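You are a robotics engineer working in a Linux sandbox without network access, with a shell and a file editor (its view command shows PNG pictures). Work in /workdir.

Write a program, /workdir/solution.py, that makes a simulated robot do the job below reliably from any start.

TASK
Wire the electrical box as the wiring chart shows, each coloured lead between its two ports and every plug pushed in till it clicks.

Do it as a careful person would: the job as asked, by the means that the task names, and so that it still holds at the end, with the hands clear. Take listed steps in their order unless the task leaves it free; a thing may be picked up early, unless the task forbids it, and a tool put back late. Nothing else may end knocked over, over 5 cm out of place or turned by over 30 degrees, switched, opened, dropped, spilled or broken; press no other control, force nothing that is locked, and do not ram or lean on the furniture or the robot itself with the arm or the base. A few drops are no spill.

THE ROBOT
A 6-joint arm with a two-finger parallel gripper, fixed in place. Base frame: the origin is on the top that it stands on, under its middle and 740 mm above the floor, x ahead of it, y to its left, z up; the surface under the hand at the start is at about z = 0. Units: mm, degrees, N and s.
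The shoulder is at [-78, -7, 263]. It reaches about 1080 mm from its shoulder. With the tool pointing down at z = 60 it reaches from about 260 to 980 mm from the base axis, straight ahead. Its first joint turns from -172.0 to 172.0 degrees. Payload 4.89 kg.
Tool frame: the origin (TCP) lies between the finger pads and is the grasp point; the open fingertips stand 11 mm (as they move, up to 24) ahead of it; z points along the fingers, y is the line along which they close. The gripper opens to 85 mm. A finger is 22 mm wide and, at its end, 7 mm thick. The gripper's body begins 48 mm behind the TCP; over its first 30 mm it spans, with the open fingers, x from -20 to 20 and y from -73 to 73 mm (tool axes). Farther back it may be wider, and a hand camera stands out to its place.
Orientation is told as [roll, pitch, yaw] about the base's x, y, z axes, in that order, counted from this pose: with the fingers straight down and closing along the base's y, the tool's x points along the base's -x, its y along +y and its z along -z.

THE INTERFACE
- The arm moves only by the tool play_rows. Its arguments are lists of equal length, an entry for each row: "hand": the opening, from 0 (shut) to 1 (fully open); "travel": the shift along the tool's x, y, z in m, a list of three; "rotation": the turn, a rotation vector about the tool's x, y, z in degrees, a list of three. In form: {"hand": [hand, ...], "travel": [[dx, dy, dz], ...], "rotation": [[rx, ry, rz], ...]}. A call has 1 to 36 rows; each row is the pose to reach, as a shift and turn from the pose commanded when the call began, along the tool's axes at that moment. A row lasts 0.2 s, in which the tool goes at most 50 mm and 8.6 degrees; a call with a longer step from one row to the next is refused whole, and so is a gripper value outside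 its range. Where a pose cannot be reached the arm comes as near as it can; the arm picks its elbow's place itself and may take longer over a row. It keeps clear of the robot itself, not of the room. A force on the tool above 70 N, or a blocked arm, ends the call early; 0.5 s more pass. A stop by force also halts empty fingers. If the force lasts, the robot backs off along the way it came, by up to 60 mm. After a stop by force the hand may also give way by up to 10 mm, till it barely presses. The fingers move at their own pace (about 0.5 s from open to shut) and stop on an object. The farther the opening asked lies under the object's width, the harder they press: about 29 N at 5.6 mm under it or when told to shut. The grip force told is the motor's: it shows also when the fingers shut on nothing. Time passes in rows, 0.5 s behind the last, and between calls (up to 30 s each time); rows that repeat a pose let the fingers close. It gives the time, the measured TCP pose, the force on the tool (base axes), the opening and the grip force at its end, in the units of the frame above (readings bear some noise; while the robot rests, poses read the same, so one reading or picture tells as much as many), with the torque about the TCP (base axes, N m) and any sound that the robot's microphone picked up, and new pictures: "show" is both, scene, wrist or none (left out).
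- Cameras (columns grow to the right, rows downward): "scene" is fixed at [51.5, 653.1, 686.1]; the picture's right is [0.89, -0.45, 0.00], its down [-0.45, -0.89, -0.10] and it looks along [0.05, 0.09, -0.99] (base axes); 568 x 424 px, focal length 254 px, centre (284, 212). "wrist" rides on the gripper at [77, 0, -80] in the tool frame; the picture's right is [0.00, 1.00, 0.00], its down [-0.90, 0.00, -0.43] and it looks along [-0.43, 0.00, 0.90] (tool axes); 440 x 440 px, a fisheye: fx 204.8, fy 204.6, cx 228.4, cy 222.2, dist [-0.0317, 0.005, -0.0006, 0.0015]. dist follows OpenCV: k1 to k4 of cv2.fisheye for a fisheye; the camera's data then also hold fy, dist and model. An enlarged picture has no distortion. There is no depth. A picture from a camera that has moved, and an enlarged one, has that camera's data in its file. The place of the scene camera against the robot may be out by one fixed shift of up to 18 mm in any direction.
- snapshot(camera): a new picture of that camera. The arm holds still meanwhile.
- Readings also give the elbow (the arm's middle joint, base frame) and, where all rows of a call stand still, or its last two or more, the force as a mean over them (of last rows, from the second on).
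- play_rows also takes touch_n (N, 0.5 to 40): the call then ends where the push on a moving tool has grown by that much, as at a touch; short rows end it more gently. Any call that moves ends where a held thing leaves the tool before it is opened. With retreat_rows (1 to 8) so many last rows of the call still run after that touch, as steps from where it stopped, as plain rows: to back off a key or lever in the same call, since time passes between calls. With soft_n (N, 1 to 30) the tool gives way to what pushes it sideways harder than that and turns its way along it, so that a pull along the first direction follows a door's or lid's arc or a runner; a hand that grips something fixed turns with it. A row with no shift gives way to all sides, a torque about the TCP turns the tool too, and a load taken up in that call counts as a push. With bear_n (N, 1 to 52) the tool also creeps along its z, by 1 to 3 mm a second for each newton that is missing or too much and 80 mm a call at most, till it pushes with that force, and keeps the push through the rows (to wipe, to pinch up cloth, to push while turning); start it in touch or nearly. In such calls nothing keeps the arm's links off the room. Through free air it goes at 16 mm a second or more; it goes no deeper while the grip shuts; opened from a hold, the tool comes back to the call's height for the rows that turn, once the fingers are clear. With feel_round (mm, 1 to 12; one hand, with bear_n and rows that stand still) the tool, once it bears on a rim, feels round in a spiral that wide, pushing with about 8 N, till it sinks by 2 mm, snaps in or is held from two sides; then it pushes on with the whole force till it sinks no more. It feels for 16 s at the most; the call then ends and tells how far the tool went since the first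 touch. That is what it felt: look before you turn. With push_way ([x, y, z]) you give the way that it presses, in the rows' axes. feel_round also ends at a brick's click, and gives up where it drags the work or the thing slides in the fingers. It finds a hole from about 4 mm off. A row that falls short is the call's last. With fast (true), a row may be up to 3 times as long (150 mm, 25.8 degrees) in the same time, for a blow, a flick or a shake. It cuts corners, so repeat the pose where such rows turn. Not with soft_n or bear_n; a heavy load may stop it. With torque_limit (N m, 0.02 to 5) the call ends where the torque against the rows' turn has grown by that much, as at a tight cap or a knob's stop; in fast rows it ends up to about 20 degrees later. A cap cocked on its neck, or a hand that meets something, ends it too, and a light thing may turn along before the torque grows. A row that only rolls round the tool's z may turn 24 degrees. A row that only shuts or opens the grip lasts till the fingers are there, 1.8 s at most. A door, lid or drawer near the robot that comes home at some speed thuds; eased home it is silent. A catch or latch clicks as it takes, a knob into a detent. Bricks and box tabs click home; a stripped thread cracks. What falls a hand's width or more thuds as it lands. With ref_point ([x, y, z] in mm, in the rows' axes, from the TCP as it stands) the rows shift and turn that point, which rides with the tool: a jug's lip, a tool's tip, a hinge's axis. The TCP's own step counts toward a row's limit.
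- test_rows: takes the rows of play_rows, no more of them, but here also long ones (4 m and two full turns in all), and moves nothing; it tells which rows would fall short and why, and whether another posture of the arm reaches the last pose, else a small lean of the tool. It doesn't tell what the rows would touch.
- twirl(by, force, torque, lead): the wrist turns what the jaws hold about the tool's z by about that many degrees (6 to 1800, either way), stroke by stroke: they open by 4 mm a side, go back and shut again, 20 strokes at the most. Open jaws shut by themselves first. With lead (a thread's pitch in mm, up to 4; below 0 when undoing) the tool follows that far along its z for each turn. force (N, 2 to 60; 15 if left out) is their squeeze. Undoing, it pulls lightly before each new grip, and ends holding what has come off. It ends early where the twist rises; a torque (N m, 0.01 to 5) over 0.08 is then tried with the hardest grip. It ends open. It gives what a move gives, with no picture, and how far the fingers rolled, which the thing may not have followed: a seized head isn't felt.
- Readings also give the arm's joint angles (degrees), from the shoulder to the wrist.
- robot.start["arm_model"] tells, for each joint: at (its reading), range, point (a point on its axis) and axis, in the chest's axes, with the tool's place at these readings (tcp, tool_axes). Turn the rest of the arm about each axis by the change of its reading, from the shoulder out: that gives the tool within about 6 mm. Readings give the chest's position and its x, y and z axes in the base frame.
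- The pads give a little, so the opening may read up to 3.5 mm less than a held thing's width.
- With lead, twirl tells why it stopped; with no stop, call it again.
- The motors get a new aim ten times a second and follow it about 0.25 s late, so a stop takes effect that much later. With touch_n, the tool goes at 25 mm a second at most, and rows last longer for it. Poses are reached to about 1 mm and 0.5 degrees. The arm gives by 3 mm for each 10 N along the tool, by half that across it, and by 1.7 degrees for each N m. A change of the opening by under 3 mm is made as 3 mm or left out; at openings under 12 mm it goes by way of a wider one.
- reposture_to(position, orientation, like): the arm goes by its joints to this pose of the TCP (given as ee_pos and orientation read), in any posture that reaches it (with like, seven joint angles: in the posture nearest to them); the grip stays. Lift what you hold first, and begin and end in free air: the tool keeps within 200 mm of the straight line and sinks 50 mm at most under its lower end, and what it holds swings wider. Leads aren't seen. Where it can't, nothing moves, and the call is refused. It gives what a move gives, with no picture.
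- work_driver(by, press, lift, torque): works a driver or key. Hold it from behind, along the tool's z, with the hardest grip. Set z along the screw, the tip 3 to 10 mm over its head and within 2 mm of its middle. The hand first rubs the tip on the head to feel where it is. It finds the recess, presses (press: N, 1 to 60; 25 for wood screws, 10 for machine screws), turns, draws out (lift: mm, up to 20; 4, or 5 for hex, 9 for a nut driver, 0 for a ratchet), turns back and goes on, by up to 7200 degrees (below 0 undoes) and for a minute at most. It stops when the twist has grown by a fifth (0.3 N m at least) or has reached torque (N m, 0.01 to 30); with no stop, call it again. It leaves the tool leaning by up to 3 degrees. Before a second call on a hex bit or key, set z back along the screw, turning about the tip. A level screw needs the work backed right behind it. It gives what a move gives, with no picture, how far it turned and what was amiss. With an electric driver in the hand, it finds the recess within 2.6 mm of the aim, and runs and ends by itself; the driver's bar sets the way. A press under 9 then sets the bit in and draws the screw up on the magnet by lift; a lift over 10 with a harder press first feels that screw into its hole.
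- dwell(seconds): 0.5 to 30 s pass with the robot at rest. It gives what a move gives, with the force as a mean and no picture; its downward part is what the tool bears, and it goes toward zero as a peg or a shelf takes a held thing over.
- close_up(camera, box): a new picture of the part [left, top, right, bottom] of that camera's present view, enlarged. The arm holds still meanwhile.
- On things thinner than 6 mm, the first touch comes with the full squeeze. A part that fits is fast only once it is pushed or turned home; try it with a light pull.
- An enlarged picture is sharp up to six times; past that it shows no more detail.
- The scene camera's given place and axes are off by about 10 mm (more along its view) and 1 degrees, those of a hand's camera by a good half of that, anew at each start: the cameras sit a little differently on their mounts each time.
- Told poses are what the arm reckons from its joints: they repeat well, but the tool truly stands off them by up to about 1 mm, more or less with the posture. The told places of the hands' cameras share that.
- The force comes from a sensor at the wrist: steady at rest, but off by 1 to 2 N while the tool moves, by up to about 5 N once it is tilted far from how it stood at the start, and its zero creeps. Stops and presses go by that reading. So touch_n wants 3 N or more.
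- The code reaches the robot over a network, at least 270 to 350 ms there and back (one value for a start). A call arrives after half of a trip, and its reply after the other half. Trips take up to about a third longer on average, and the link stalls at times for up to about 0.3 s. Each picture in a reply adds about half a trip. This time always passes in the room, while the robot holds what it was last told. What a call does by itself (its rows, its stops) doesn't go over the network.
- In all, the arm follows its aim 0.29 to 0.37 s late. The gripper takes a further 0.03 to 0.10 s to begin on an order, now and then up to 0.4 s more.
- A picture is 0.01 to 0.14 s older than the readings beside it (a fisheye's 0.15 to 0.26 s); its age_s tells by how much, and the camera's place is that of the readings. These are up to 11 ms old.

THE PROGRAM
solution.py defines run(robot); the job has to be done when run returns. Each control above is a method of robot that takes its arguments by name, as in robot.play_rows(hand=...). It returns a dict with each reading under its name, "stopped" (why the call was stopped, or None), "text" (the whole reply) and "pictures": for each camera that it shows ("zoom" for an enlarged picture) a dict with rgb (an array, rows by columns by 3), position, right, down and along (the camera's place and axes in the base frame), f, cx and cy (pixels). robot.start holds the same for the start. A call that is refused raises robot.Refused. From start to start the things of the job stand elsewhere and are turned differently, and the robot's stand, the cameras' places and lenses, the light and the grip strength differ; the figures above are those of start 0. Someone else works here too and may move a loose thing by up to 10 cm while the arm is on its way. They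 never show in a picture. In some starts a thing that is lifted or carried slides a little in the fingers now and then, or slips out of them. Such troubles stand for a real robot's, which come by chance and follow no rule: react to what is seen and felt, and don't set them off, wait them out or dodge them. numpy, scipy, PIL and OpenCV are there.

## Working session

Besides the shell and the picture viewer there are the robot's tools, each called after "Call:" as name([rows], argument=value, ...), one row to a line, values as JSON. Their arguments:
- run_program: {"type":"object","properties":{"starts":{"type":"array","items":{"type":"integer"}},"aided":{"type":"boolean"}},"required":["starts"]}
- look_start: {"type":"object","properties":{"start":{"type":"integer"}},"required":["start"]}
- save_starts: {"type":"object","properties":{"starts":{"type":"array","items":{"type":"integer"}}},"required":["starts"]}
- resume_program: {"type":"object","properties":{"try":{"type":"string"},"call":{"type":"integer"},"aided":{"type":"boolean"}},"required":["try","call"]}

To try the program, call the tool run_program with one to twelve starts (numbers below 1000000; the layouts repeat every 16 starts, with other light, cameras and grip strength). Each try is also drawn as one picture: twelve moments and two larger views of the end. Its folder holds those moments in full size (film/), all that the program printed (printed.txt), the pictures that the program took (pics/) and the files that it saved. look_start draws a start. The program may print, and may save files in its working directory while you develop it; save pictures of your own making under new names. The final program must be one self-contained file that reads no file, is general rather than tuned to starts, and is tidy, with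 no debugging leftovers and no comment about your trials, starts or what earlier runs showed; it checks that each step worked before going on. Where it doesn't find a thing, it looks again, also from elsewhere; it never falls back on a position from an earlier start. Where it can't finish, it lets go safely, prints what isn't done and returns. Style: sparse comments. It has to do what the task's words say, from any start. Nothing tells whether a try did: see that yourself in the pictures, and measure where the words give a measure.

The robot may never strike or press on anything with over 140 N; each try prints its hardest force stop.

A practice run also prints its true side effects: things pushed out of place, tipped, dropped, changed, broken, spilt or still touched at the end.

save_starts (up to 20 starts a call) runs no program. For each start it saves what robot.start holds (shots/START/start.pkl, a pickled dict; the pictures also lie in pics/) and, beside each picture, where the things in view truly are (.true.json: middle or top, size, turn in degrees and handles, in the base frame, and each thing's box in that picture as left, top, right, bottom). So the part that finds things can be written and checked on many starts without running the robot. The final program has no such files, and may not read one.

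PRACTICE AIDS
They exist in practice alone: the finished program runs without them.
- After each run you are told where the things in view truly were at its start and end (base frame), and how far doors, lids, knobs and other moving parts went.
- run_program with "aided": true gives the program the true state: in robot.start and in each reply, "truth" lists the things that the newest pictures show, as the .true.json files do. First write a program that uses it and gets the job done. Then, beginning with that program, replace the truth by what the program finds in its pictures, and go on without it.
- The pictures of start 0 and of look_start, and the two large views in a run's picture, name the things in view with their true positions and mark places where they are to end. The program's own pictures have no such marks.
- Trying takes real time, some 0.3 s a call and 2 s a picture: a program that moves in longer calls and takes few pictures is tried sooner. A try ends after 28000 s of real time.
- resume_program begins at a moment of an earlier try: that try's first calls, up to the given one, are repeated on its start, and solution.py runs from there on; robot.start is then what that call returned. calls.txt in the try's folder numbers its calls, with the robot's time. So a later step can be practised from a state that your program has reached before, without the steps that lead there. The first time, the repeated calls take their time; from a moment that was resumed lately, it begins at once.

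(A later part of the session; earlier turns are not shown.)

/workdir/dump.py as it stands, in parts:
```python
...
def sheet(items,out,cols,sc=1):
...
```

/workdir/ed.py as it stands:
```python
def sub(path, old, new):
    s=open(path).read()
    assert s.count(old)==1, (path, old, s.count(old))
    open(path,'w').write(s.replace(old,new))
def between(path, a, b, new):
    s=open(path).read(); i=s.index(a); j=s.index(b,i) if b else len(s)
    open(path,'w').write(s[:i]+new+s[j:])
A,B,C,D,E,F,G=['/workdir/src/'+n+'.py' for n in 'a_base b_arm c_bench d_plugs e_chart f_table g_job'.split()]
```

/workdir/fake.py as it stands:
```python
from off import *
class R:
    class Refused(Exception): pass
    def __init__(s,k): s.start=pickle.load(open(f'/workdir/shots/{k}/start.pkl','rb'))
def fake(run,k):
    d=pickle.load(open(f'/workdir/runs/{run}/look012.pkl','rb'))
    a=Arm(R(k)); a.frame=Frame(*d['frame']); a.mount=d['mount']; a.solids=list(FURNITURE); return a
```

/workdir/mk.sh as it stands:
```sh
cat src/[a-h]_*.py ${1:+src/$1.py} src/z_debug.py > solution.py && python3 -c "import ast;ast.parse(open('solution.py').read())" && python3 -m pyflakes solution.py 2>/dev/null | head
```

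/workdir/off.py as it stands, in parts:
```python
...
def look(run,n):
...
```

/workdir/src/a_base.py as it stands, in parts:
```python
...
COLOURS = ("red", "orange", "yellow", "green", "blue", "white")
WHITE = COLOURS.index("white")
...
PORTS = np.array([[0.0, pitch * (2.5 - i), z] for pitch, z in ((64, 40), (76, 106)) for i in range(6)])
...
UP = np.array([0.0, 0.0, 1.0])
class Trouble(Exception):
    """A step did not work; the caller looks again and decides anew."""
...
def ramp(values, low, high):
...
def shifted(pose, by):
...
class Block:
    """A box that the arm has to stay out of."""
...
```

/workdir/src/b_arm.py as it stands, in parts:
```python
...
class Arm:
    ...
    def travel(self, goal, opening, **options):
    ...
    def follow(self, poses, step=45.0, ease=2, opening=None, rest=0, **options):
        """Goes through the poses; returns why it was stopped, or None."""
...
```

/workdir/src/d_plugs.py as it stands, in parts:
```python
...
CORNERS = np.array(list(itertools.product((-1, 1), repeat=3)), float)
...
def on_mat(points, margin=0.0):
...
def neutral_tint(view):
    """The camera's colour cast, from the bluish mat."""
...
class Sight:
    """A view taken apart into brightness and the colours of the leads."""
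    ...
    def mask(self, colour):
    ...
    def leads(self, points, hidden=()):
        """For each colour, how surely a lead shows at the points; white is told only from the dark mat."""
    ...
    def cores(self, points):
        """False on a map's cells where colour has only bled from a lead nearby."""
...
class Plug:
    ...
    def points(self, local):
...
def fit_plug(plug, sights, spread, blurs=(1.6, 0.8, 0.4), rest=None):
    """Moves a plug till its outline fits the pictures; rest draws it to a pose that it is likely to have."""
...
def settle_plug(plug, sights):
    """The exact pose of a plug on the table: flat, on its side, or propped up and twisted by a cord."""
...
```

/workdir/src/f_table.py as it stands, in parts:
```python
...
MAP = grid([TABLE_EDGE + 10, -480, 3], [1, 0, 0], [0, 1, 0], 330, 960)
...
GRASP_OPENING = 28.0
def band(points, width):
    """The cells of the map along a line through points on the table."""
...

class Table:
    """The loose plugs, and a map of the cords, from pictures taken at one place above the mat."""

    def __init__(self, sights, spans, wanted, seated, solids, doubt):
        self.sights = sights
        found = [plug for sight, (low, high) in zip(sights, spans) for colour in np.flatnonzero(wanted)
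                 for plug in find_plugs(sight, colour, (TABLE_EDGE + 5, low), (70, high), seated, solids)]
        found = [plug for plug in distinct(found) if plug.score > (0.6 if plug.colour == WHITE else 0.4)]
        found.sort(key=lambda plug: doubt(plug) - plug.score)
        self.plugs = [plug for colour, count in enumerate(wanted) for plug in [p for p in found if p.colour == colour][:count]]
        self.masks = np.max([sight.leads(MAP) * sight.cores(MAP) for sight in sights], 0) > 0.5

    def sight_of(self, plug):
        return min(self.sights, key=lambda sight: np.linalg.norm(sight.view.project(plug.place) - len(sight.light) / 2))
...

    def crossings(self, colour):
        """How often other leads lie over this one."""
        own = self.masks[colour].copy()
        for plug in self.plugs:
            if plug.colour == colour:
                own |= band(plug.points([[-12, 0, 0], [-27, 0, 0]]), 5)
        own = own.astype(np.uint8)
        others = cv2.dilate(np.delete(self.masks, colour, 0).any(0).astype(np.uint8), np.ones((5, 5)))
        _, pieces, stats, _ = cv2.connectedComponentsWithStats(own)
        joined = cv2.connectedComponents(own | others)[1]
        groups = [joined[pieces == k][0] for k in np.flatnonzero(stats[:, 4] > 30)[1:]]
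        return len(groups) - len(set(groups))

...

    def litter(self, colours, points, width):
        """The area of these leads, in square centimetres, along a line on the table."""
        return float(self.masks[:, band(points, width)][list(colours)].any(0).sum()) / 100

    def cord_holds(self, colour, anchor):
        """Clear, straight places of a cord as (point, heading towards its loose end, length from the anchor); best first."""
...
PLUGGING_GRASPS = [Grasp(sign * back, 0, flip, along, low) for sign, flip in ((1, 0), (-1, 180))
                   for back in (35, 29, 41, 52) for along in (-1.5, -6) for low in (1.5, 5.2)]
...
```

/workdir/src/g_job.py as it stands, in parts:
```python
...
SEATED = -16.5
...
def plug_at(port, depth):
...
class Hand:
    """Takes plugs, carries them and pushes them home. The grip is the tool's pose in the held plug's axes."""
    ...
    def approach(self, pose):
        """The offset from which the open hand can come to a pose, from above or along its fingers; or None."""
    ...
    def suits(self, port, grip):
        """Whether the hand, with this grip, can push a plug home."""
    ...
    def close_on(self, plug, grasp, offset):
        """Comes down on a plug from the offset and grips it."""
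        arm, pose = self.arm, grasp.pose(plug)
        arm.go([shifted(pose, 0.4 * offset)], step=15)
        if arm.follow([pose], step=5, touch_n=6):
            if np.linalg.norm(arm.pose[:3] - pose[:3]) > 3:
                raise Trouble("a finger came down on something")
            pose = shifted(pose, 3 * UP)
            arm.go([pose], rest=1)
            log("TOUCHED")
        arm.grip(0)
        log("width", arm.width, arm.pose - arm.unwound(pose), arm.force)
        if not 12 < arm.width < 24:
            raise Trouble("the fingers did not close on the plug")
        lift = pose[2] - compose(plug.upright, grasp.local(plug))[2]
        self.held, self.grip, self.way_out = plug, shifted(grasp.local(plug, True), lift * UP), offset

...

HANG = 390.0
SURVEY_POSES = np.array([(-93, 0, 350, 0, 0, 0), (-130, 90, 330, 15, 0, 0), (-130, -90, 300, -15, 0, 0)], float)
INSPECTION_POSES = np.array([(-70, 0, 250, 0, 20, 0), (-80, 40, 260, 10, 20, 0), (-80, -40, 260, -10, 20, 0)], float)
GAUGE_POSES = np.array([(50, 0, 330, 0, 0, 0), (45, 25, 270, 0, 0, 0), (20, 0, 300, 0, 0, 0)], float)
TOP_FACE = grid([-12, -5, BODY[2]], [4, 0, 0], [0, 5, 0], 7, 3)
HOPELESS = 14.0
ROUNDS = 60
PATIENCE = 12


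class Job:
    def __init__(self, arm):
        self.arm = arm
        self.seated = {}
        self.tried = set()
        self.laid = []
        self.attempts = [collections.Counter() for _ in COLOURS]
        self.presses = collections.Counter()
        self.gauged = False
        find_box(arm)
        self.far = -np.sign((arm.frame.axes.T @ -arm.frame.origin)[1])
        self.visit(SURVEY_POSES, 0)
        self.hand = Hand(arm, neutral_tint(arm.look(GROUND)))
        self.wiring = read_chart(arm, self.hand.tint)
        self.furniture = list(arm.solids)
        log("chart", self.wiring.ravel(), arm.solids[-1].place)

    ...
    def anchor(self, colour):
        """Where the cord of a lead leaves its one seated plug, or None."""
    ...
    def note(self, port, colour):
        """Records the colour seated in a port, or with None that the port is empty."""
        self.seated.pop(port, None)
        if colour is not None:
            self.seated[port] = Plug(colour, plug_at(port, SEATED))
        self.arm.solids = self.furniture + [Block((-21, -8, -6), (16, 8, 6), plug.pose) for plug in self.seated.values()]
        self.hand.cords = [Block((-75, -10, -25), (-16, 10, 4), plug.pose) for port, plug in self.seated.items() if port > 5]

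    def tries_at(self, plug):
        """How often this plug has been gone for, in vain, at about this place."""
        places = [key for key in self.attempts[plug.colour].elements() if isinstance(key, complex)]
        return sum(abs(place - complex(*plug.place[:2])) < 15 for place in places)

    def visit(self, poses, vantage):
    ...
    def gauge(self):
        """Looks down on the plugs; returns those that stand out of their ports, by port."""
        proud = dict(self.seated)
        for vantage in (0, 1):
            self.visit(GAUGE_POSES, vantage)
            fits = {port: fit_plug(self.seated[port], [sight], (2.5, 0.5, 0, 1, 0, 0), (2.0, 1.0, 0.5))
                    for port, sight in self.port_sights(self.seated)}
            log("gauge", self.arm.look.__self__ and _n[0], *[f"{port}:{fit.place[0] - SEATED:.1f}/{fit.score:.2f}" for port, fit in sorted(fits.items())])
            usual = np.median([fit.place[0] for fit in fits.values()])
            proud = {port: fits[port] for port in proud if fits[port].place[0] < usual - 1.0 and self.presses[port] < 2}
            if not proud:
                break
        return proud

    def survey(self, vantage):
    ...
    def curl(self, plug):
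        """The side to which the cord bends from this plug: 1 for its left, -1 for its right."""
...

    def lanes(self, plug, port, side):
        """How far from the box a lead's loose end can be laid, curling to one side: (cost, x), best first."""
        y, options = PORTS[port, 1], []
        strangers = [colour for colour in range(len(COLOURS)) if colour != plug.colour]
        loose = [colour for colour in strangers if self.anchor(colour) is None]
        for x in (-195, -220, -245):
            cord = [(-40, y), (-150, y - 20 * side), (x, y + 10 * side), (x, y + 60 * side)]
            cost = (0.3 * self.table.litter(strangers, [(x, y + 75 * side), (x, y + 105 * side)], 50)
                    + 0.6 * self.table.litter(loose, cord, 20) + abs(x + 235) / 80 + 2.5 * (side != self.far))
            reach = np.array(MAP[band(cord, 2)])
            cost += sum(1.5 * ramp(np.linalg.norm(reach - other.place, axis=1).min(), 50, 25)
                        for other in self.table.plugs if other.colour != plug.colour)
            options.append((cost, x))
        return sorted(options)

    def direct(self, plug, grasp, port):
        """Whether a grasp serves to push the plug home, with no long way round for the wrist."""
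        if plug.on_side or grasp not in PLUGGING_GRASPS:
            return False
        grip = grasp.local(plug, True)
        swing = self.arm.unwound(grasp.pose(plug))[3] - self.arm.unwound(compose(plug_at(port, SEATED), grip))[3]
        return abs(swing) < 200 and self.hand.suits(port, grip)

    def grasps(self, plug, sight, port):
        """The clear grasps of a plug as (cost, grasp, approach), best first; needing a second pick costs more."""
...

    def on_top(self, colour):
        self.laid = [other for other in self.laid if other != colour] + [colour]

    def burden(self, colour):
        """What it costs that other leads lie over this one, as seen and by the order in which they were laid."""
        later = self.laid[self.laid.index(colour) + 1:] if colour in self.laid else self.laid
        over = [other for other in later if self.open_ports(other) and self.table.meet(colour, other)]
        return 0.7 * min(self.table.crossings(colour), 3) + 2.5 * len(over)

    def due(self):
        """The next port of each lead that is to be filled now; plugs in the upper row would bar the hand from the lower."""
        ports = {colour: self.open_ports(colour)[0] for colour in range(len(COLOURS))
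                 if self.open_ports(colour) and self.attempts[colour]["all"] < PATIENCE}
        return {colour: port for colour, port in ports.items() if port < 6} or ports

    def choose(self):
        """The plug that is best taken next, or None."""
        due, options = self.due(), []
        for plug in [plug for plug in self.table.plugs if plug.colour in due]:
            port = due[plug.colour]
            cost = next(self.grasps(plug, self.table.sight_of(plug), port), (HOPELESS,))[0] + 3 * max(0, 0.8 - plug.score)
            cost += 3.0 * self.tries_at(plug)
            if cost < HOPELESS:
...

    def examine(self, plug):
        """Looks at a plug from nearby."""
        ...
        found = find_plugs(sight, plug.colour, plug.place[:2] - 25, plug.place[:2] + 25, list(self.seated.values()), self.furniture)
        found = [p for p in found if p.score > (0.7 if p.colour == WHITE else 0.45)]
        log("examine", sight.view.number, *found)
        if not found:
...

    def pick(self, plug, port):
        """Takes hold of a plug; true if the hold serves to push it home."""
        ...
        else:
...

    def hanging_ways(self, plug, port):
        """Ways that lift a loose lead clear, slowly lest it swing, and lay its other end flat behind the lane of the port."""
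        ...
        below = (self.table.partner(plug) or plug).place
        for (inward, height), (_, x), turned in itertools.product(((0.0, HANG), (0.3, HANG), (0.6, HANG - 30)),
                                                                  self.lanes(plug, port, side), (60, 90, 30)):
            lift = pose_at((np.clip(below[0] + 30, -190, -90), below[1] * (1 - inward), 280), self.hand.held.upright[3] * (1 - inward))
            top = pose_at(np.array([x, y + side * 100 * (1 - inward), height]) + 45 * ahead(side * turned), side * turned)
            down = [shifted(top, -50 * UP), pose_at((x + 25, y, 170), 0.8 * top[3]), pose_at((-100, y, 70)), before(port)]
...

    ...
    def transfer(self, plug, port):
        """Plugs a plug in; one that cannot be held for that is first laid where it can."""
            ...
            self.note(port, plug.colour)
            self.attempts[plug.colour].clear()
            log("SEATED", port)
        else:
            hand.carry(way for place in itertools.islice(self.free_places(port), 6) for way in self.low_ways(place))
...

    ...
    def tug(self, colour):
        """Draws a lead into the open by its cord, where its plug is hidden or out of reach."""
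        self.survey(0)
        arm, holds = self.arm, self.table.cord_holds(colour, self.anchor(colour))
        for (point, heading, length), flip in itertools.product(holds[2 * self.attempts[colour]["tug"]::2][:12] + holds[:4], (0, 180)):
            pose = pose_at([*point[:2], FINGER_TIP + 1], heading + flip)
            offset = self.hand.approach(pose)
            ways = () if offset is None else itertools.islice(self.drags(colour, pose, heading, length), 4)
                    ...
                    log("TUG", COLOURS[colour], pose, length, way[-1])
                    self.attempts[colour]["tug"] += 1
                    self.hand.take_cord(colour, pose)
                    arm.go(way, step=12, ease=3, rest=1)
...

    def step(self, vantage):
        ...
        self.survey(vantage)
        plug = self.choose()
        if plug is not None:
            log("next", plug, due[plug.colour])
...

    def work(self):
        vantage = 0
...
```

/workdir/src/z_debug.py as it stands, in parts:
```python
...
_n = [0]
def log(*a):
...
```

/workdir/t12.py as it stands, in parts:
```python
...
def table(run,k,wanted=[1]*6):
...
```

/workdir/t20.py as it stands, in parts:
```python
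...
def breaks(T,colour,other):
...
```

```bash
cd /workdir && cat > /tmp/e1.py <<'E'
from ed import *
# table
sub(F,'''        self.masks = np.max([sight.leads(MAP) * sight.cores(MAP) for sight in sights], 0) > 0.5
''','''        masks = np.max([sight.leads(MAP) * sight.cores(MAP) for sight in sights], 0) > 0.5
        self.masks = np.array([cv2.medianBlur(mask.astype(np.uint8), 3) for mask in masks]) > 0
''')
between(F,'    def crossings(self, colour):','    def litter(','''    def breaks(self, colour, other):
        """How often the other lead interrupts this one in the pictures, by lying over it."""
        own = self.masks[colour].astype(np.uint8)
        for plug in self.plugs:
            if plug.colour == colour:
                own |= band(plug.points([[-12, 0, 0], [-27, 0, 0]]), 5)
        _, pieces, stats, _ = cv2.connectedComponentsWithStats(own)
        joined = cv2.connectedComponents(own | cv2.dilate(self.masks[other].astype(np.uint8), np.ones((7, 7))))[1]
        groups = [joined[pieces == k][0] for k in np.flatnonzero(stats[:, 4] > 30)[1:]]
        return len(groups) - len(set(groups))

    def meet(self, colour, other):
        """Whether two leads touch or cross."""
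        grown = cv2.dilate(self.masks[other].astype(np.uint8), np.ones((11, 11))) > 0
        return np.sum(grown & self.masks[colour] & (MAP[..., 0] < -50)) > 12

''')
# job
sub(G,'HANG = 390.0\n','HANG = 390.0\nLANE = -220.0\n')
sub(G,'HOPELESS = 14.0\nROUNDS = 60\n','HOPELESS = 14.0\nTUG = 5.5\nCROSSING = 5.0\nROUNDS = 80\n')
sub(G,'''        self.laid = []
''','''        self.laid = np.zeros(len(COLOURS))
''')
sub(G,'''        self.hand.cords = [Block((-75, -10, -25), (-16, 10, 4), plug.pose) for port, plug in self.seated.items() if port > 5]
''','''        self.hand.cords = [Block((-75, -10, -25), (-16, 10, 4), plug.pose) if port > 5 else Block((-45, -3, -8), (-16, 3, 2), plug.pose)
                           for port, plug in self.seated.items()]
''')
sub(G,'''        """How often this plug has been gone for, in vain, at about this place."""
        places = [key for key in self.attempts[plug.colour].elements() if isinstance(key, complex)]
        return sum(abs(place - complex(*plug.place[:2])) < 15 for place in places)
''','''        """How often this plug has been gone for, in vain, at about this place."""
        return sum(colour == plug.colour and np.linalg.norm(place - plug.place) < 15 for colour, place in self.misses)
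''')
sub(G,'''        self.presses = collections.Counter()
''','''        self.misses = []
        self.presses = collections.Counter()
''')
between(G,'    def lanes(self','    def direct(','''    def covers(self, colour, side):
        """For each loose lead, how surely this one would come to lie on it, curling to one side."""
        y = PORTS[self.wiring[colour, 0], 1]
        cord = [(-40, y), (-150, y - 25 * side), (LANE + 20, y - 15 * side), (LANE - 20, y + 100 * side)]
        return {other: float(ramp(self.table.litter([other], cord, 40), 0.3, 2.0))
                for other in range(len(COLOURS)) if other != colour and self.anchor(other) is None}

    def laying_costs(self):
        """By loose lead and side, the crossings that laying it next brings about, now and later."""
        loose = [colour for colour in range(len(COLOURS)) if self.anchor(colour) is None]
        covers = {key: self.covers(*key) for key in itertools.product(loose, (-1, 1))}
        later = {colour: min(sum(covers[first, self.far][second] for first, second in itertools.combinations(order, 2))
                             for order in itertools.permutations(set(loose) - {colour})) for colour in loose}
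        return {(colour, side): 0.8 * CROSSING * (sum(covered.values()) + later[colour] - min(later.values())) + 2.5 * (side != self.far)
                for (colour, side), covered in covers.items()}

''')
between(G,'    def on_top(self','    def due(','''    def on_top(self, colour):
        self.laid[colour] = self.laid.max() + 1

    def burden(self, colour, others):
        """How many of the other leads lie over this one; where the pictures leave it open, the one laid later does."""
        return sum((self.table.breaks(colour, other) - self.table.breaks(other, colour) or self.laid[other] - self.laid[colour]) > 0
                   for other in others if other != colour and self.table.meet(colour, other))

''')
between(G,'    def choose(self','    def examine(','''    def choose(self, due):
        """The lead that is best worked on next, and its plug to take; without a plug, its cord is to be taken."""
        laying, options = self.laying_costs(), []
        for colour, port in due.items():
            costs = [(TUG + 3 * self.attempts[colour]["tug"] + laying.get((colour, self.far), 0) + 4 * (port < 6), None)]
            for plug in [plug for plug in self.table.plugs if plug.colour == colour]:
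                cost = next(self.grasps(plug, self.table.sight_of(plug), port), (HOPELESS,))[0] + 3 * max(0, 0.8 - plug.score)
                if cost + 3 * self.tries_at(plug) < HOPELESS:
                    cost += 3 * self.tries_at(plug) + laying.get((colour, self.curl(plug)), 0)
                    costs.append((cost - 2 * (port > 5) * ramp(plug.place[0], -210, -160), plug))
            cost, plug = min(costs, key=lambda pair: pair[0])
            cost += CROSSING * self.burden(colour, due) + 0.4 * self.attempts[colour]["all"]
            if port < 6:
                cost += 0.4 * sum(0 < self.far * (PORTS[other, 1] - PORTS[port, 1]) < 130 for other in due.values())
            options.append((cost, colour, plug))
        log("costs", [(COLOURS[c], cost, self.burden(c, due), "tug" * (p is None)) for cost, c, p in options])
        return min(options, key=lambda option: option[0])[1:]

''')
sub(G,'''        found = [p for p in found if p.score > (0.7 if p.colour == WHITE else 0.45)]
''','''        found = [p for p in found if p.score > (0.45 if p.colour != WHITE else 0.55 if on_mat(p.place, -25) else 0.7)]
''')
between(G,'    def pick(self','    def hanging_ways(','''    def reach_for(self, plug, sight, port):
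        """Brings the open hand before a plug, for the best grasp that the arm can reach."""
        refused = set()
        for cost, grasp, offset in self.grasps(plug, sight, port):
            if cost > HOPELESS:
                raise Trouble("other leads lie on the plug")
            pose = grasp.pose(plug)
            if grasp.lean not in refused and self.arm.travel(shifted(pose, offset), GRASP_OPENING, then=[pose]):
                self.attempts[plug.colour][grasp.lean] += 1
                log("grasp", plug, cost, grasp.lean, grasp.along, grasp.low, offset)
                return grasp, offset
            refused.add(grasp.lean)
        raise Trouble("no grasp reaches the plug")

    def pick(self, plug, port):
        """Takes hold of a plug; true if the hold serves to push it home."""
        plug, sight = self.examine(plug)
        sights = [sight]
        for _ in range(3):
            grasp, offset = self.reach_for(plug, sight, port)
            sights.append(self.hand.look(plug.place + CORNERS * [30, 30, 7]))
            planned, plug = plug, settle_plug(plug, sights)
            log("nearer", sights[-1].view.number, plug)
            if plug.score < 0.65 * planned.score or np.linalg.norm(plug.place - planned.place) > 10:
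                raise Trouble("the plug has been moved")
            if abs(plug.pose[4]) > 18 and not self.attempts[plug.colour]["tug"]:
                self.misses.append((plug.colour, plug.place))
                raise Trouble("the plug is propped up")
            if plug.on_side == planned.on_side and self.hand.approach(grasp.pose(plug)) is not None:
                self.hand.close_on(plug, grasp, offset)
                self.on_top(plug.colour)
                return self.hand.holds_flat and grasp in PLUGGING_GRASPS and self.hand.suits(port, self.hand.grip)
        raise Trouble("the plug lies otherwise than it seemed")

''')
sub(G,'''        for (inward, height), (_, x), turned in itertools.product(((0.0, HANG), (0.3, HANG), (0.6, HANG - 30)),
                                                                  self.lanes(plug, port, side), (60, 90, 30)):''','''        for (inward, height), x, turned in itertools.product(((0.0, HANG), (0.3, HANG), (0.6, HANG - 30)), (LANE, LANE + 25), (60, 90, 30)):''')
sub(G,'''y + side * 100 * (1 - inward), height''','''y + side * 110 * (1 - inward), height''')
sub(G,'''            self.attempts[plug.colour].clear()
''','''            self.attempts[plug.colour].clear()
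            self.misses = [miss for miss in self.misses if miss[0] != plug.colour]
''')
sub(G,'''        self.survey(0)
        arm, holds = self.arm, self.table.cord_holds(colour, self.anchor(colour))
        for (point, heading, length), flip in itertools.product(holds[2 * self.attempts[colour]["tug"]::2][:12] + holds[:4], (0, 180)):''','''        self.survey(0)
        arm, holds = self.arm, self.table.cord_holds(colour, self.anchor(colour))
        holds = holds[2 * self.attempts[colour]["tug"]::2][:12] + holds[:4]
        self.attempts[colour]["tug"] += 1
        for (point, heading, length), flip in itertools.product(holds, (0, 180)):''')
sub(G,'''                    self.attempts[colour]["tug"] += 1
                    self.hand.take_cord''','''                    self.hand.take_cord''')
between(G,'''        plug = self.choose()
''','    def work(','''        colour, plug = self.choose(due)
        if plug is None and vantage == 0:
            return 1 + self.attempts[colour]["tug"] % 2
        self.attempts[colour]["all"] += 1
        if plug is None:
            self.tug(colour)
        else:
            log("next", plug, due[colour])
            self.misses.append((colour, plug.place))
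            self.transfer(plug, due[colour])
        return 0

''')
sub(G,'''        if not 12 < arm.width < 24:
            raise''','''        if not 12 < arm.width < 24:
            arm.follow([shifted(pose, 6 * UP)])
            raise''')
sub(G,'''            log("gauge", self.arm.look.__self__ and _n[0], *[f"{port}:{fit.place[0] - SEATED:.1f}/{fit.score:.2f}" for port, fit in sorted(fits.items())])
''','''            log("gauge", *[f"{port}:{fit.place[0] - SEATED:.1f}/{fit.heading:.1f}/{fit.score:.2f}" for port, fit in sorted(fits.items())])
''')
E
PYTHONPATH=. python3 /tmp/e1.py && sh mk.sh && cat > t21.py <<'E'
from off import *
import re
W=np.array([1,6,4,11,0,8,5,9,3,7,2,10]).reshape(6,2)
D={}
for r in sorted(glob.glob('runs/029*')):
    run=os.path.basename(r); tint=neutral_tint(look(run,12))
    for l in open(r+'/log.txt'):
        m=re.match(r'\d+s gauge (\d+) (.*)',l)
        if m:
            ports=[int(x.split(':')[0]) for x in m[2].split()]; S=[Sight(look(run,int(m[1])-1+k),tint) for k in (0,1)]
            F={p:fit_plug(Plug(int(np.argwhere(W==p)[0,0]),plug_at(p,SEATED)),[S[int(PORTS[p,1]<0)]],(2.5,0.5,0,2,0,0),(2.0,1.0,0.5)) for p in ports}
            u=np.median([f.place[0] for f in F.values()])
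            for p,f in F.items():
                D.setdefault((p,len(ports)>6),[]).append((f.place[0]-u,f.heading))
                if f.place[0]-u<-0.5 or abs(f.heading)>2: print(run[-2:],len(ports),p,round(f.place[0]-u,2),round(f.heading,1),round(f.score,2))
for k in sorted(D): print(k,np.median(D[k],0).round(2),np.std(D[k],0).round(2),end='; ')
E
python3 t21.py
```

```text
48 9 0 -2.37 3.5 0.44
48 9 1 -0.54 -1.2 0.43
48 9 6 -0.31 3.0 0.47
48 9 0 -2.64 3.0 0.45
48 9 1 -0.91 -0.9 0.44
48 9 6 -0.55 3.5 0.46
48 9 1 -0.61 -1.0 0.44
49 11 10 -0.15 -2.5 0.43
50 12 5 -0.18 -5.8 0.35
51 12 5 -0.01 -7.9 0.33
52 12 0 -0.09 7.8 0.3
55 12 5 0.11 -5.3 0.34
56 12 0 -0.16 6.7 0.36
57 12 5 0.04 -3.9 0.36
58 12 5 0.13 -5.4 0.36
59 6 0 -0.86 4.2 0.5
59 12 0 -0.6 4.5 0.35
(0, False) [-0.1  -0.03] [0.23 1.21]; (0, True) [-0.14  1.14] [0.85 2.55]; (1, False) [ 0.   -0.51] [0.11 0.24]; (1, True) [ 0.   -0.71] [0.31 0.27]; (2, False) [ 0.04 -0.04] [0.11 0.25]; (2, True) [-0.08 -0.16] [0.17 0.52]; (3, False) [ 0.04 -0.2 ] [0.15 0.17]; (3, True) [-0.05 -0.43] [0.11 0.46]; (4, False) [-0.03  0.05] [0.08 0.11]; (4, True) [-0.06 -0.04] [0.16 0.27]; (5, False) [0.05 0.12] [0.14 0.2 ]; (5, True) [ 0.04 -0.18] [0.11 3.03]; (6, True) [-0.07  0.04] [0.2  1.33]; (7, True) [ 0.03 -0.15] [0.12 0.49]; (8, True) [0.01 0.7 ] [0.11 0.19]; (9, True) [ 0.09 -0.33] [0.1  0.23]; (10, True) [ 0.03 -0.38] [0.12 0.65]; (11, True) [ 0.03 -0.14] [0.14 0.37]; 
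```

```bash
cd /workdir && python3 -c "
from ed import *
sub(G,'usual - 1.0 and','usual - 0.55 and')
sub(G,'(2.5, 0.5, 0, 1, 0, 0), (2.0, 1.0, 0.5))','(2.5, 0.5, 0, 1.5, 0, 0), (2.0, 1.0, 0.5))')" && sh mk.sh && cat > t22.py <<'E'
from t12 import *
import time
G['log']=lambda *a: print(*[x for x in a])
for run,lay,k,seated in (('029_start49',1,0,()),('029_start48',0,0,()),('029_start48',0,6,range(6)),('029_start49',1,6,range(6))):
    arm=fake(run,lay); J=Job.__new__(Job); J.arm=arm; J.wiring=W; J.seated={}; J.furniture=list(arm.solids); J.hand=Hand(arm,None)
    J.far=-np.sign((arm.frame.axes.T @ -arm.frame.origin)[1]); J.laid=np.zeros(6); J.misses=[]; J.attempts=[collections.Counter() for _ in COLOURS]
    for p in seated: J.note(p,int(np.argwhere(W==p)[0,0]))
    if seated:
        for c in {'029_start48':'wbgryo','029_start49':'ryowbg'}[run]: J.on_top([x[0] for x in COLOURS].index(c))
    J.table,n=table(run,k,[1 if seated else 2]*6); t=time.time(); c,p=J.choose(J.due()); print(COLOURS[c],p and p.place,round(time.time()-t,1))
E
python3 t22.py | sed 's/np.float[0-9]*//g; s/np.int64//g; s/\(\.[0-9]\)[0-9]*/\1/g'
```

```text
costs [('red', (9.4), 0, ''), ('orange', (8.4), 0, ''), ('yellow', (8.8), (0), ''), ('green', (18.5), 0, ''), ('blue', (8.9), (0), ''), ('white', (12.8), 0, '')]
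orange [-55.3  41.2   7.  ] 1.6
costs [('red', (8.6), (0), ''), ('orange', (12.7), (0), ''), ('yellow', (8.0), 0, ''), ('green', (8.8), (0), ''), ('blue', (8.8), 0, ''), ('white', (15.2), 0, '')]
yellow [-44.4 -97.2   7.  ] 1.5
costs [('red', (5.5), 0, 'tug'), ('orange', (7.1), (1), ''), ('yellow', (2.9), 0, ''), ('green', (0.0), 0, ''), ('blue', (15.5), (2), 'tug'), ('white', (10.2), (2), '')]
green [-258.6  -51.1    7.  ] 0.9
costs [('red', (10.0), 2, ''), ('orange', (10.0), (2), ''), ('yellow', (11.1), (2), ''), ('green', (5.5), 0, 'tug'), ('blue', (10.5), (1), 'tug'), ('white', (6.3), (1), '')]
green None 1.0
```

```bash
cd /workdir && cat > t14.py <<'E'
from t12 import *
items=[]
for run,k in (('029_start49',6),('029_start48',6),('029_start58',6),('029_start53',6)):
  T,n=table(run,k)
  im=np.zeros((*MAP.shape[:2],3),np.uint8)
  for c,col in enumerate([(255,0,0),(255,128,0),(255,255,0),(0,255,0),(0,0,255),(255,255,255)]): im[T.masks[c]]=col
  im=np.ascontiguousarray(im[::-1,::-1].transpose(1,0,2))[:,170:800]
  print(run,[(COLOURS[a][0]+COLOURS[b][0],T.breaks(a,b),T.breaks(b,a)) for a,b in itertools.combinations(range(6),2) if T.meet(a,b)])
  items.append((run,np.ascontiguousarray(im)))
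sheet(items,'v/t.png',2,1)
E
python3 t14.py
```

```text
029_start49 [('ro', 1, 0), ('ry', 1, 0), ('oy', 0, 0), ('ob', 1, 0), ('ow', 0, 0), ('yb', 0, 0), ('yw', 0, 1), ('gb', 0, 1)]
029_start48 [('ro', 0, 1), ('rb', 0, 1), ('ob', 1, 4), ('ow', 0, 0), ('bw', 0, 0)]
029_start58 [('rb', 0, 2), ('rw', 1, 0), ('oy', 2, 0), ('og', 2, 1), ('ob', 0, 0), ('yg', 0, 1), ('yw', 0, 0), ('bw', 3, 0)]
029_start53 [('ro', 1, 1), ('ry', 2, 3), ('rw', 0, 0), ('oy', 3, 3)]
```

View /workdir/v/t.png

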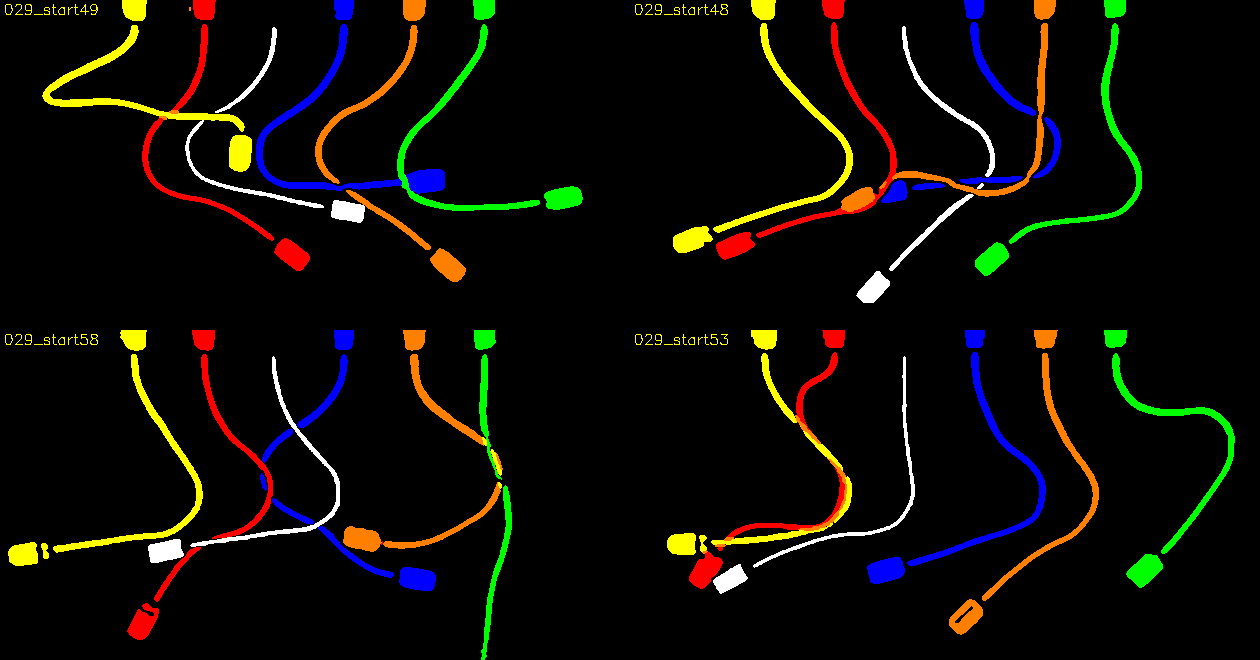

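```bash
cd /workdir && cat > /tmp/e1.py <<'E'
from ed import *
sub(F,'''        self.masks = np.array([cv2.medianBlur(mask.astype(np.uint8), 3) for mask in masks]) > 0
''','''        self.masks = np.array([without_specks(mask) for mask in masks])
''')
sub(F,'''class Table:''','''def without_specks(mask):
    """Where leads cross, their colours mix into specks of a third."""
    _, pieces, stats, _ = cv2.connectedComponentsWithStats(cv2.medianBlur(mask.astype(np.uint8), 3))
    return (pieces > 0) & (stats[pieces, 4] > 80)


class Table:''')
sub(F,'np.ones((11, 11))) > 0','np.ones((8, 8))) > 0')
sub(F,'(MAP[..., 0] < -50)) > 12','(MAP[..., 0] < -50)) > 6')
E
PYTHONPATH=. python3 /tmp/e1.py && sh mk.sh && python3 t14.py
```

```text
029_start49 [('ry', 1, 0), ('ob', 1, 0), ('ow', 0, 0), ('yw', 0, 1), ('gb', 0, 1)]
029_start48 [('ro', 0, 1), ('rb', 0, 0), ('ob', 1, 4), ('ow', 0, 0), ('bw', 0, 0)]
029_start58 [('rb', 0, 1), ('rw', 1, 0), ('og', 1, 1), ('ob', 0, 0), ('yg', 0, 0), ('yw', 0, 0), ('bw', 3, 0)]
029_start53 [('ro', 0, 0), ('ry', 2, 3), ('rw', 0, 0), ('oy', 1, 3)]
```

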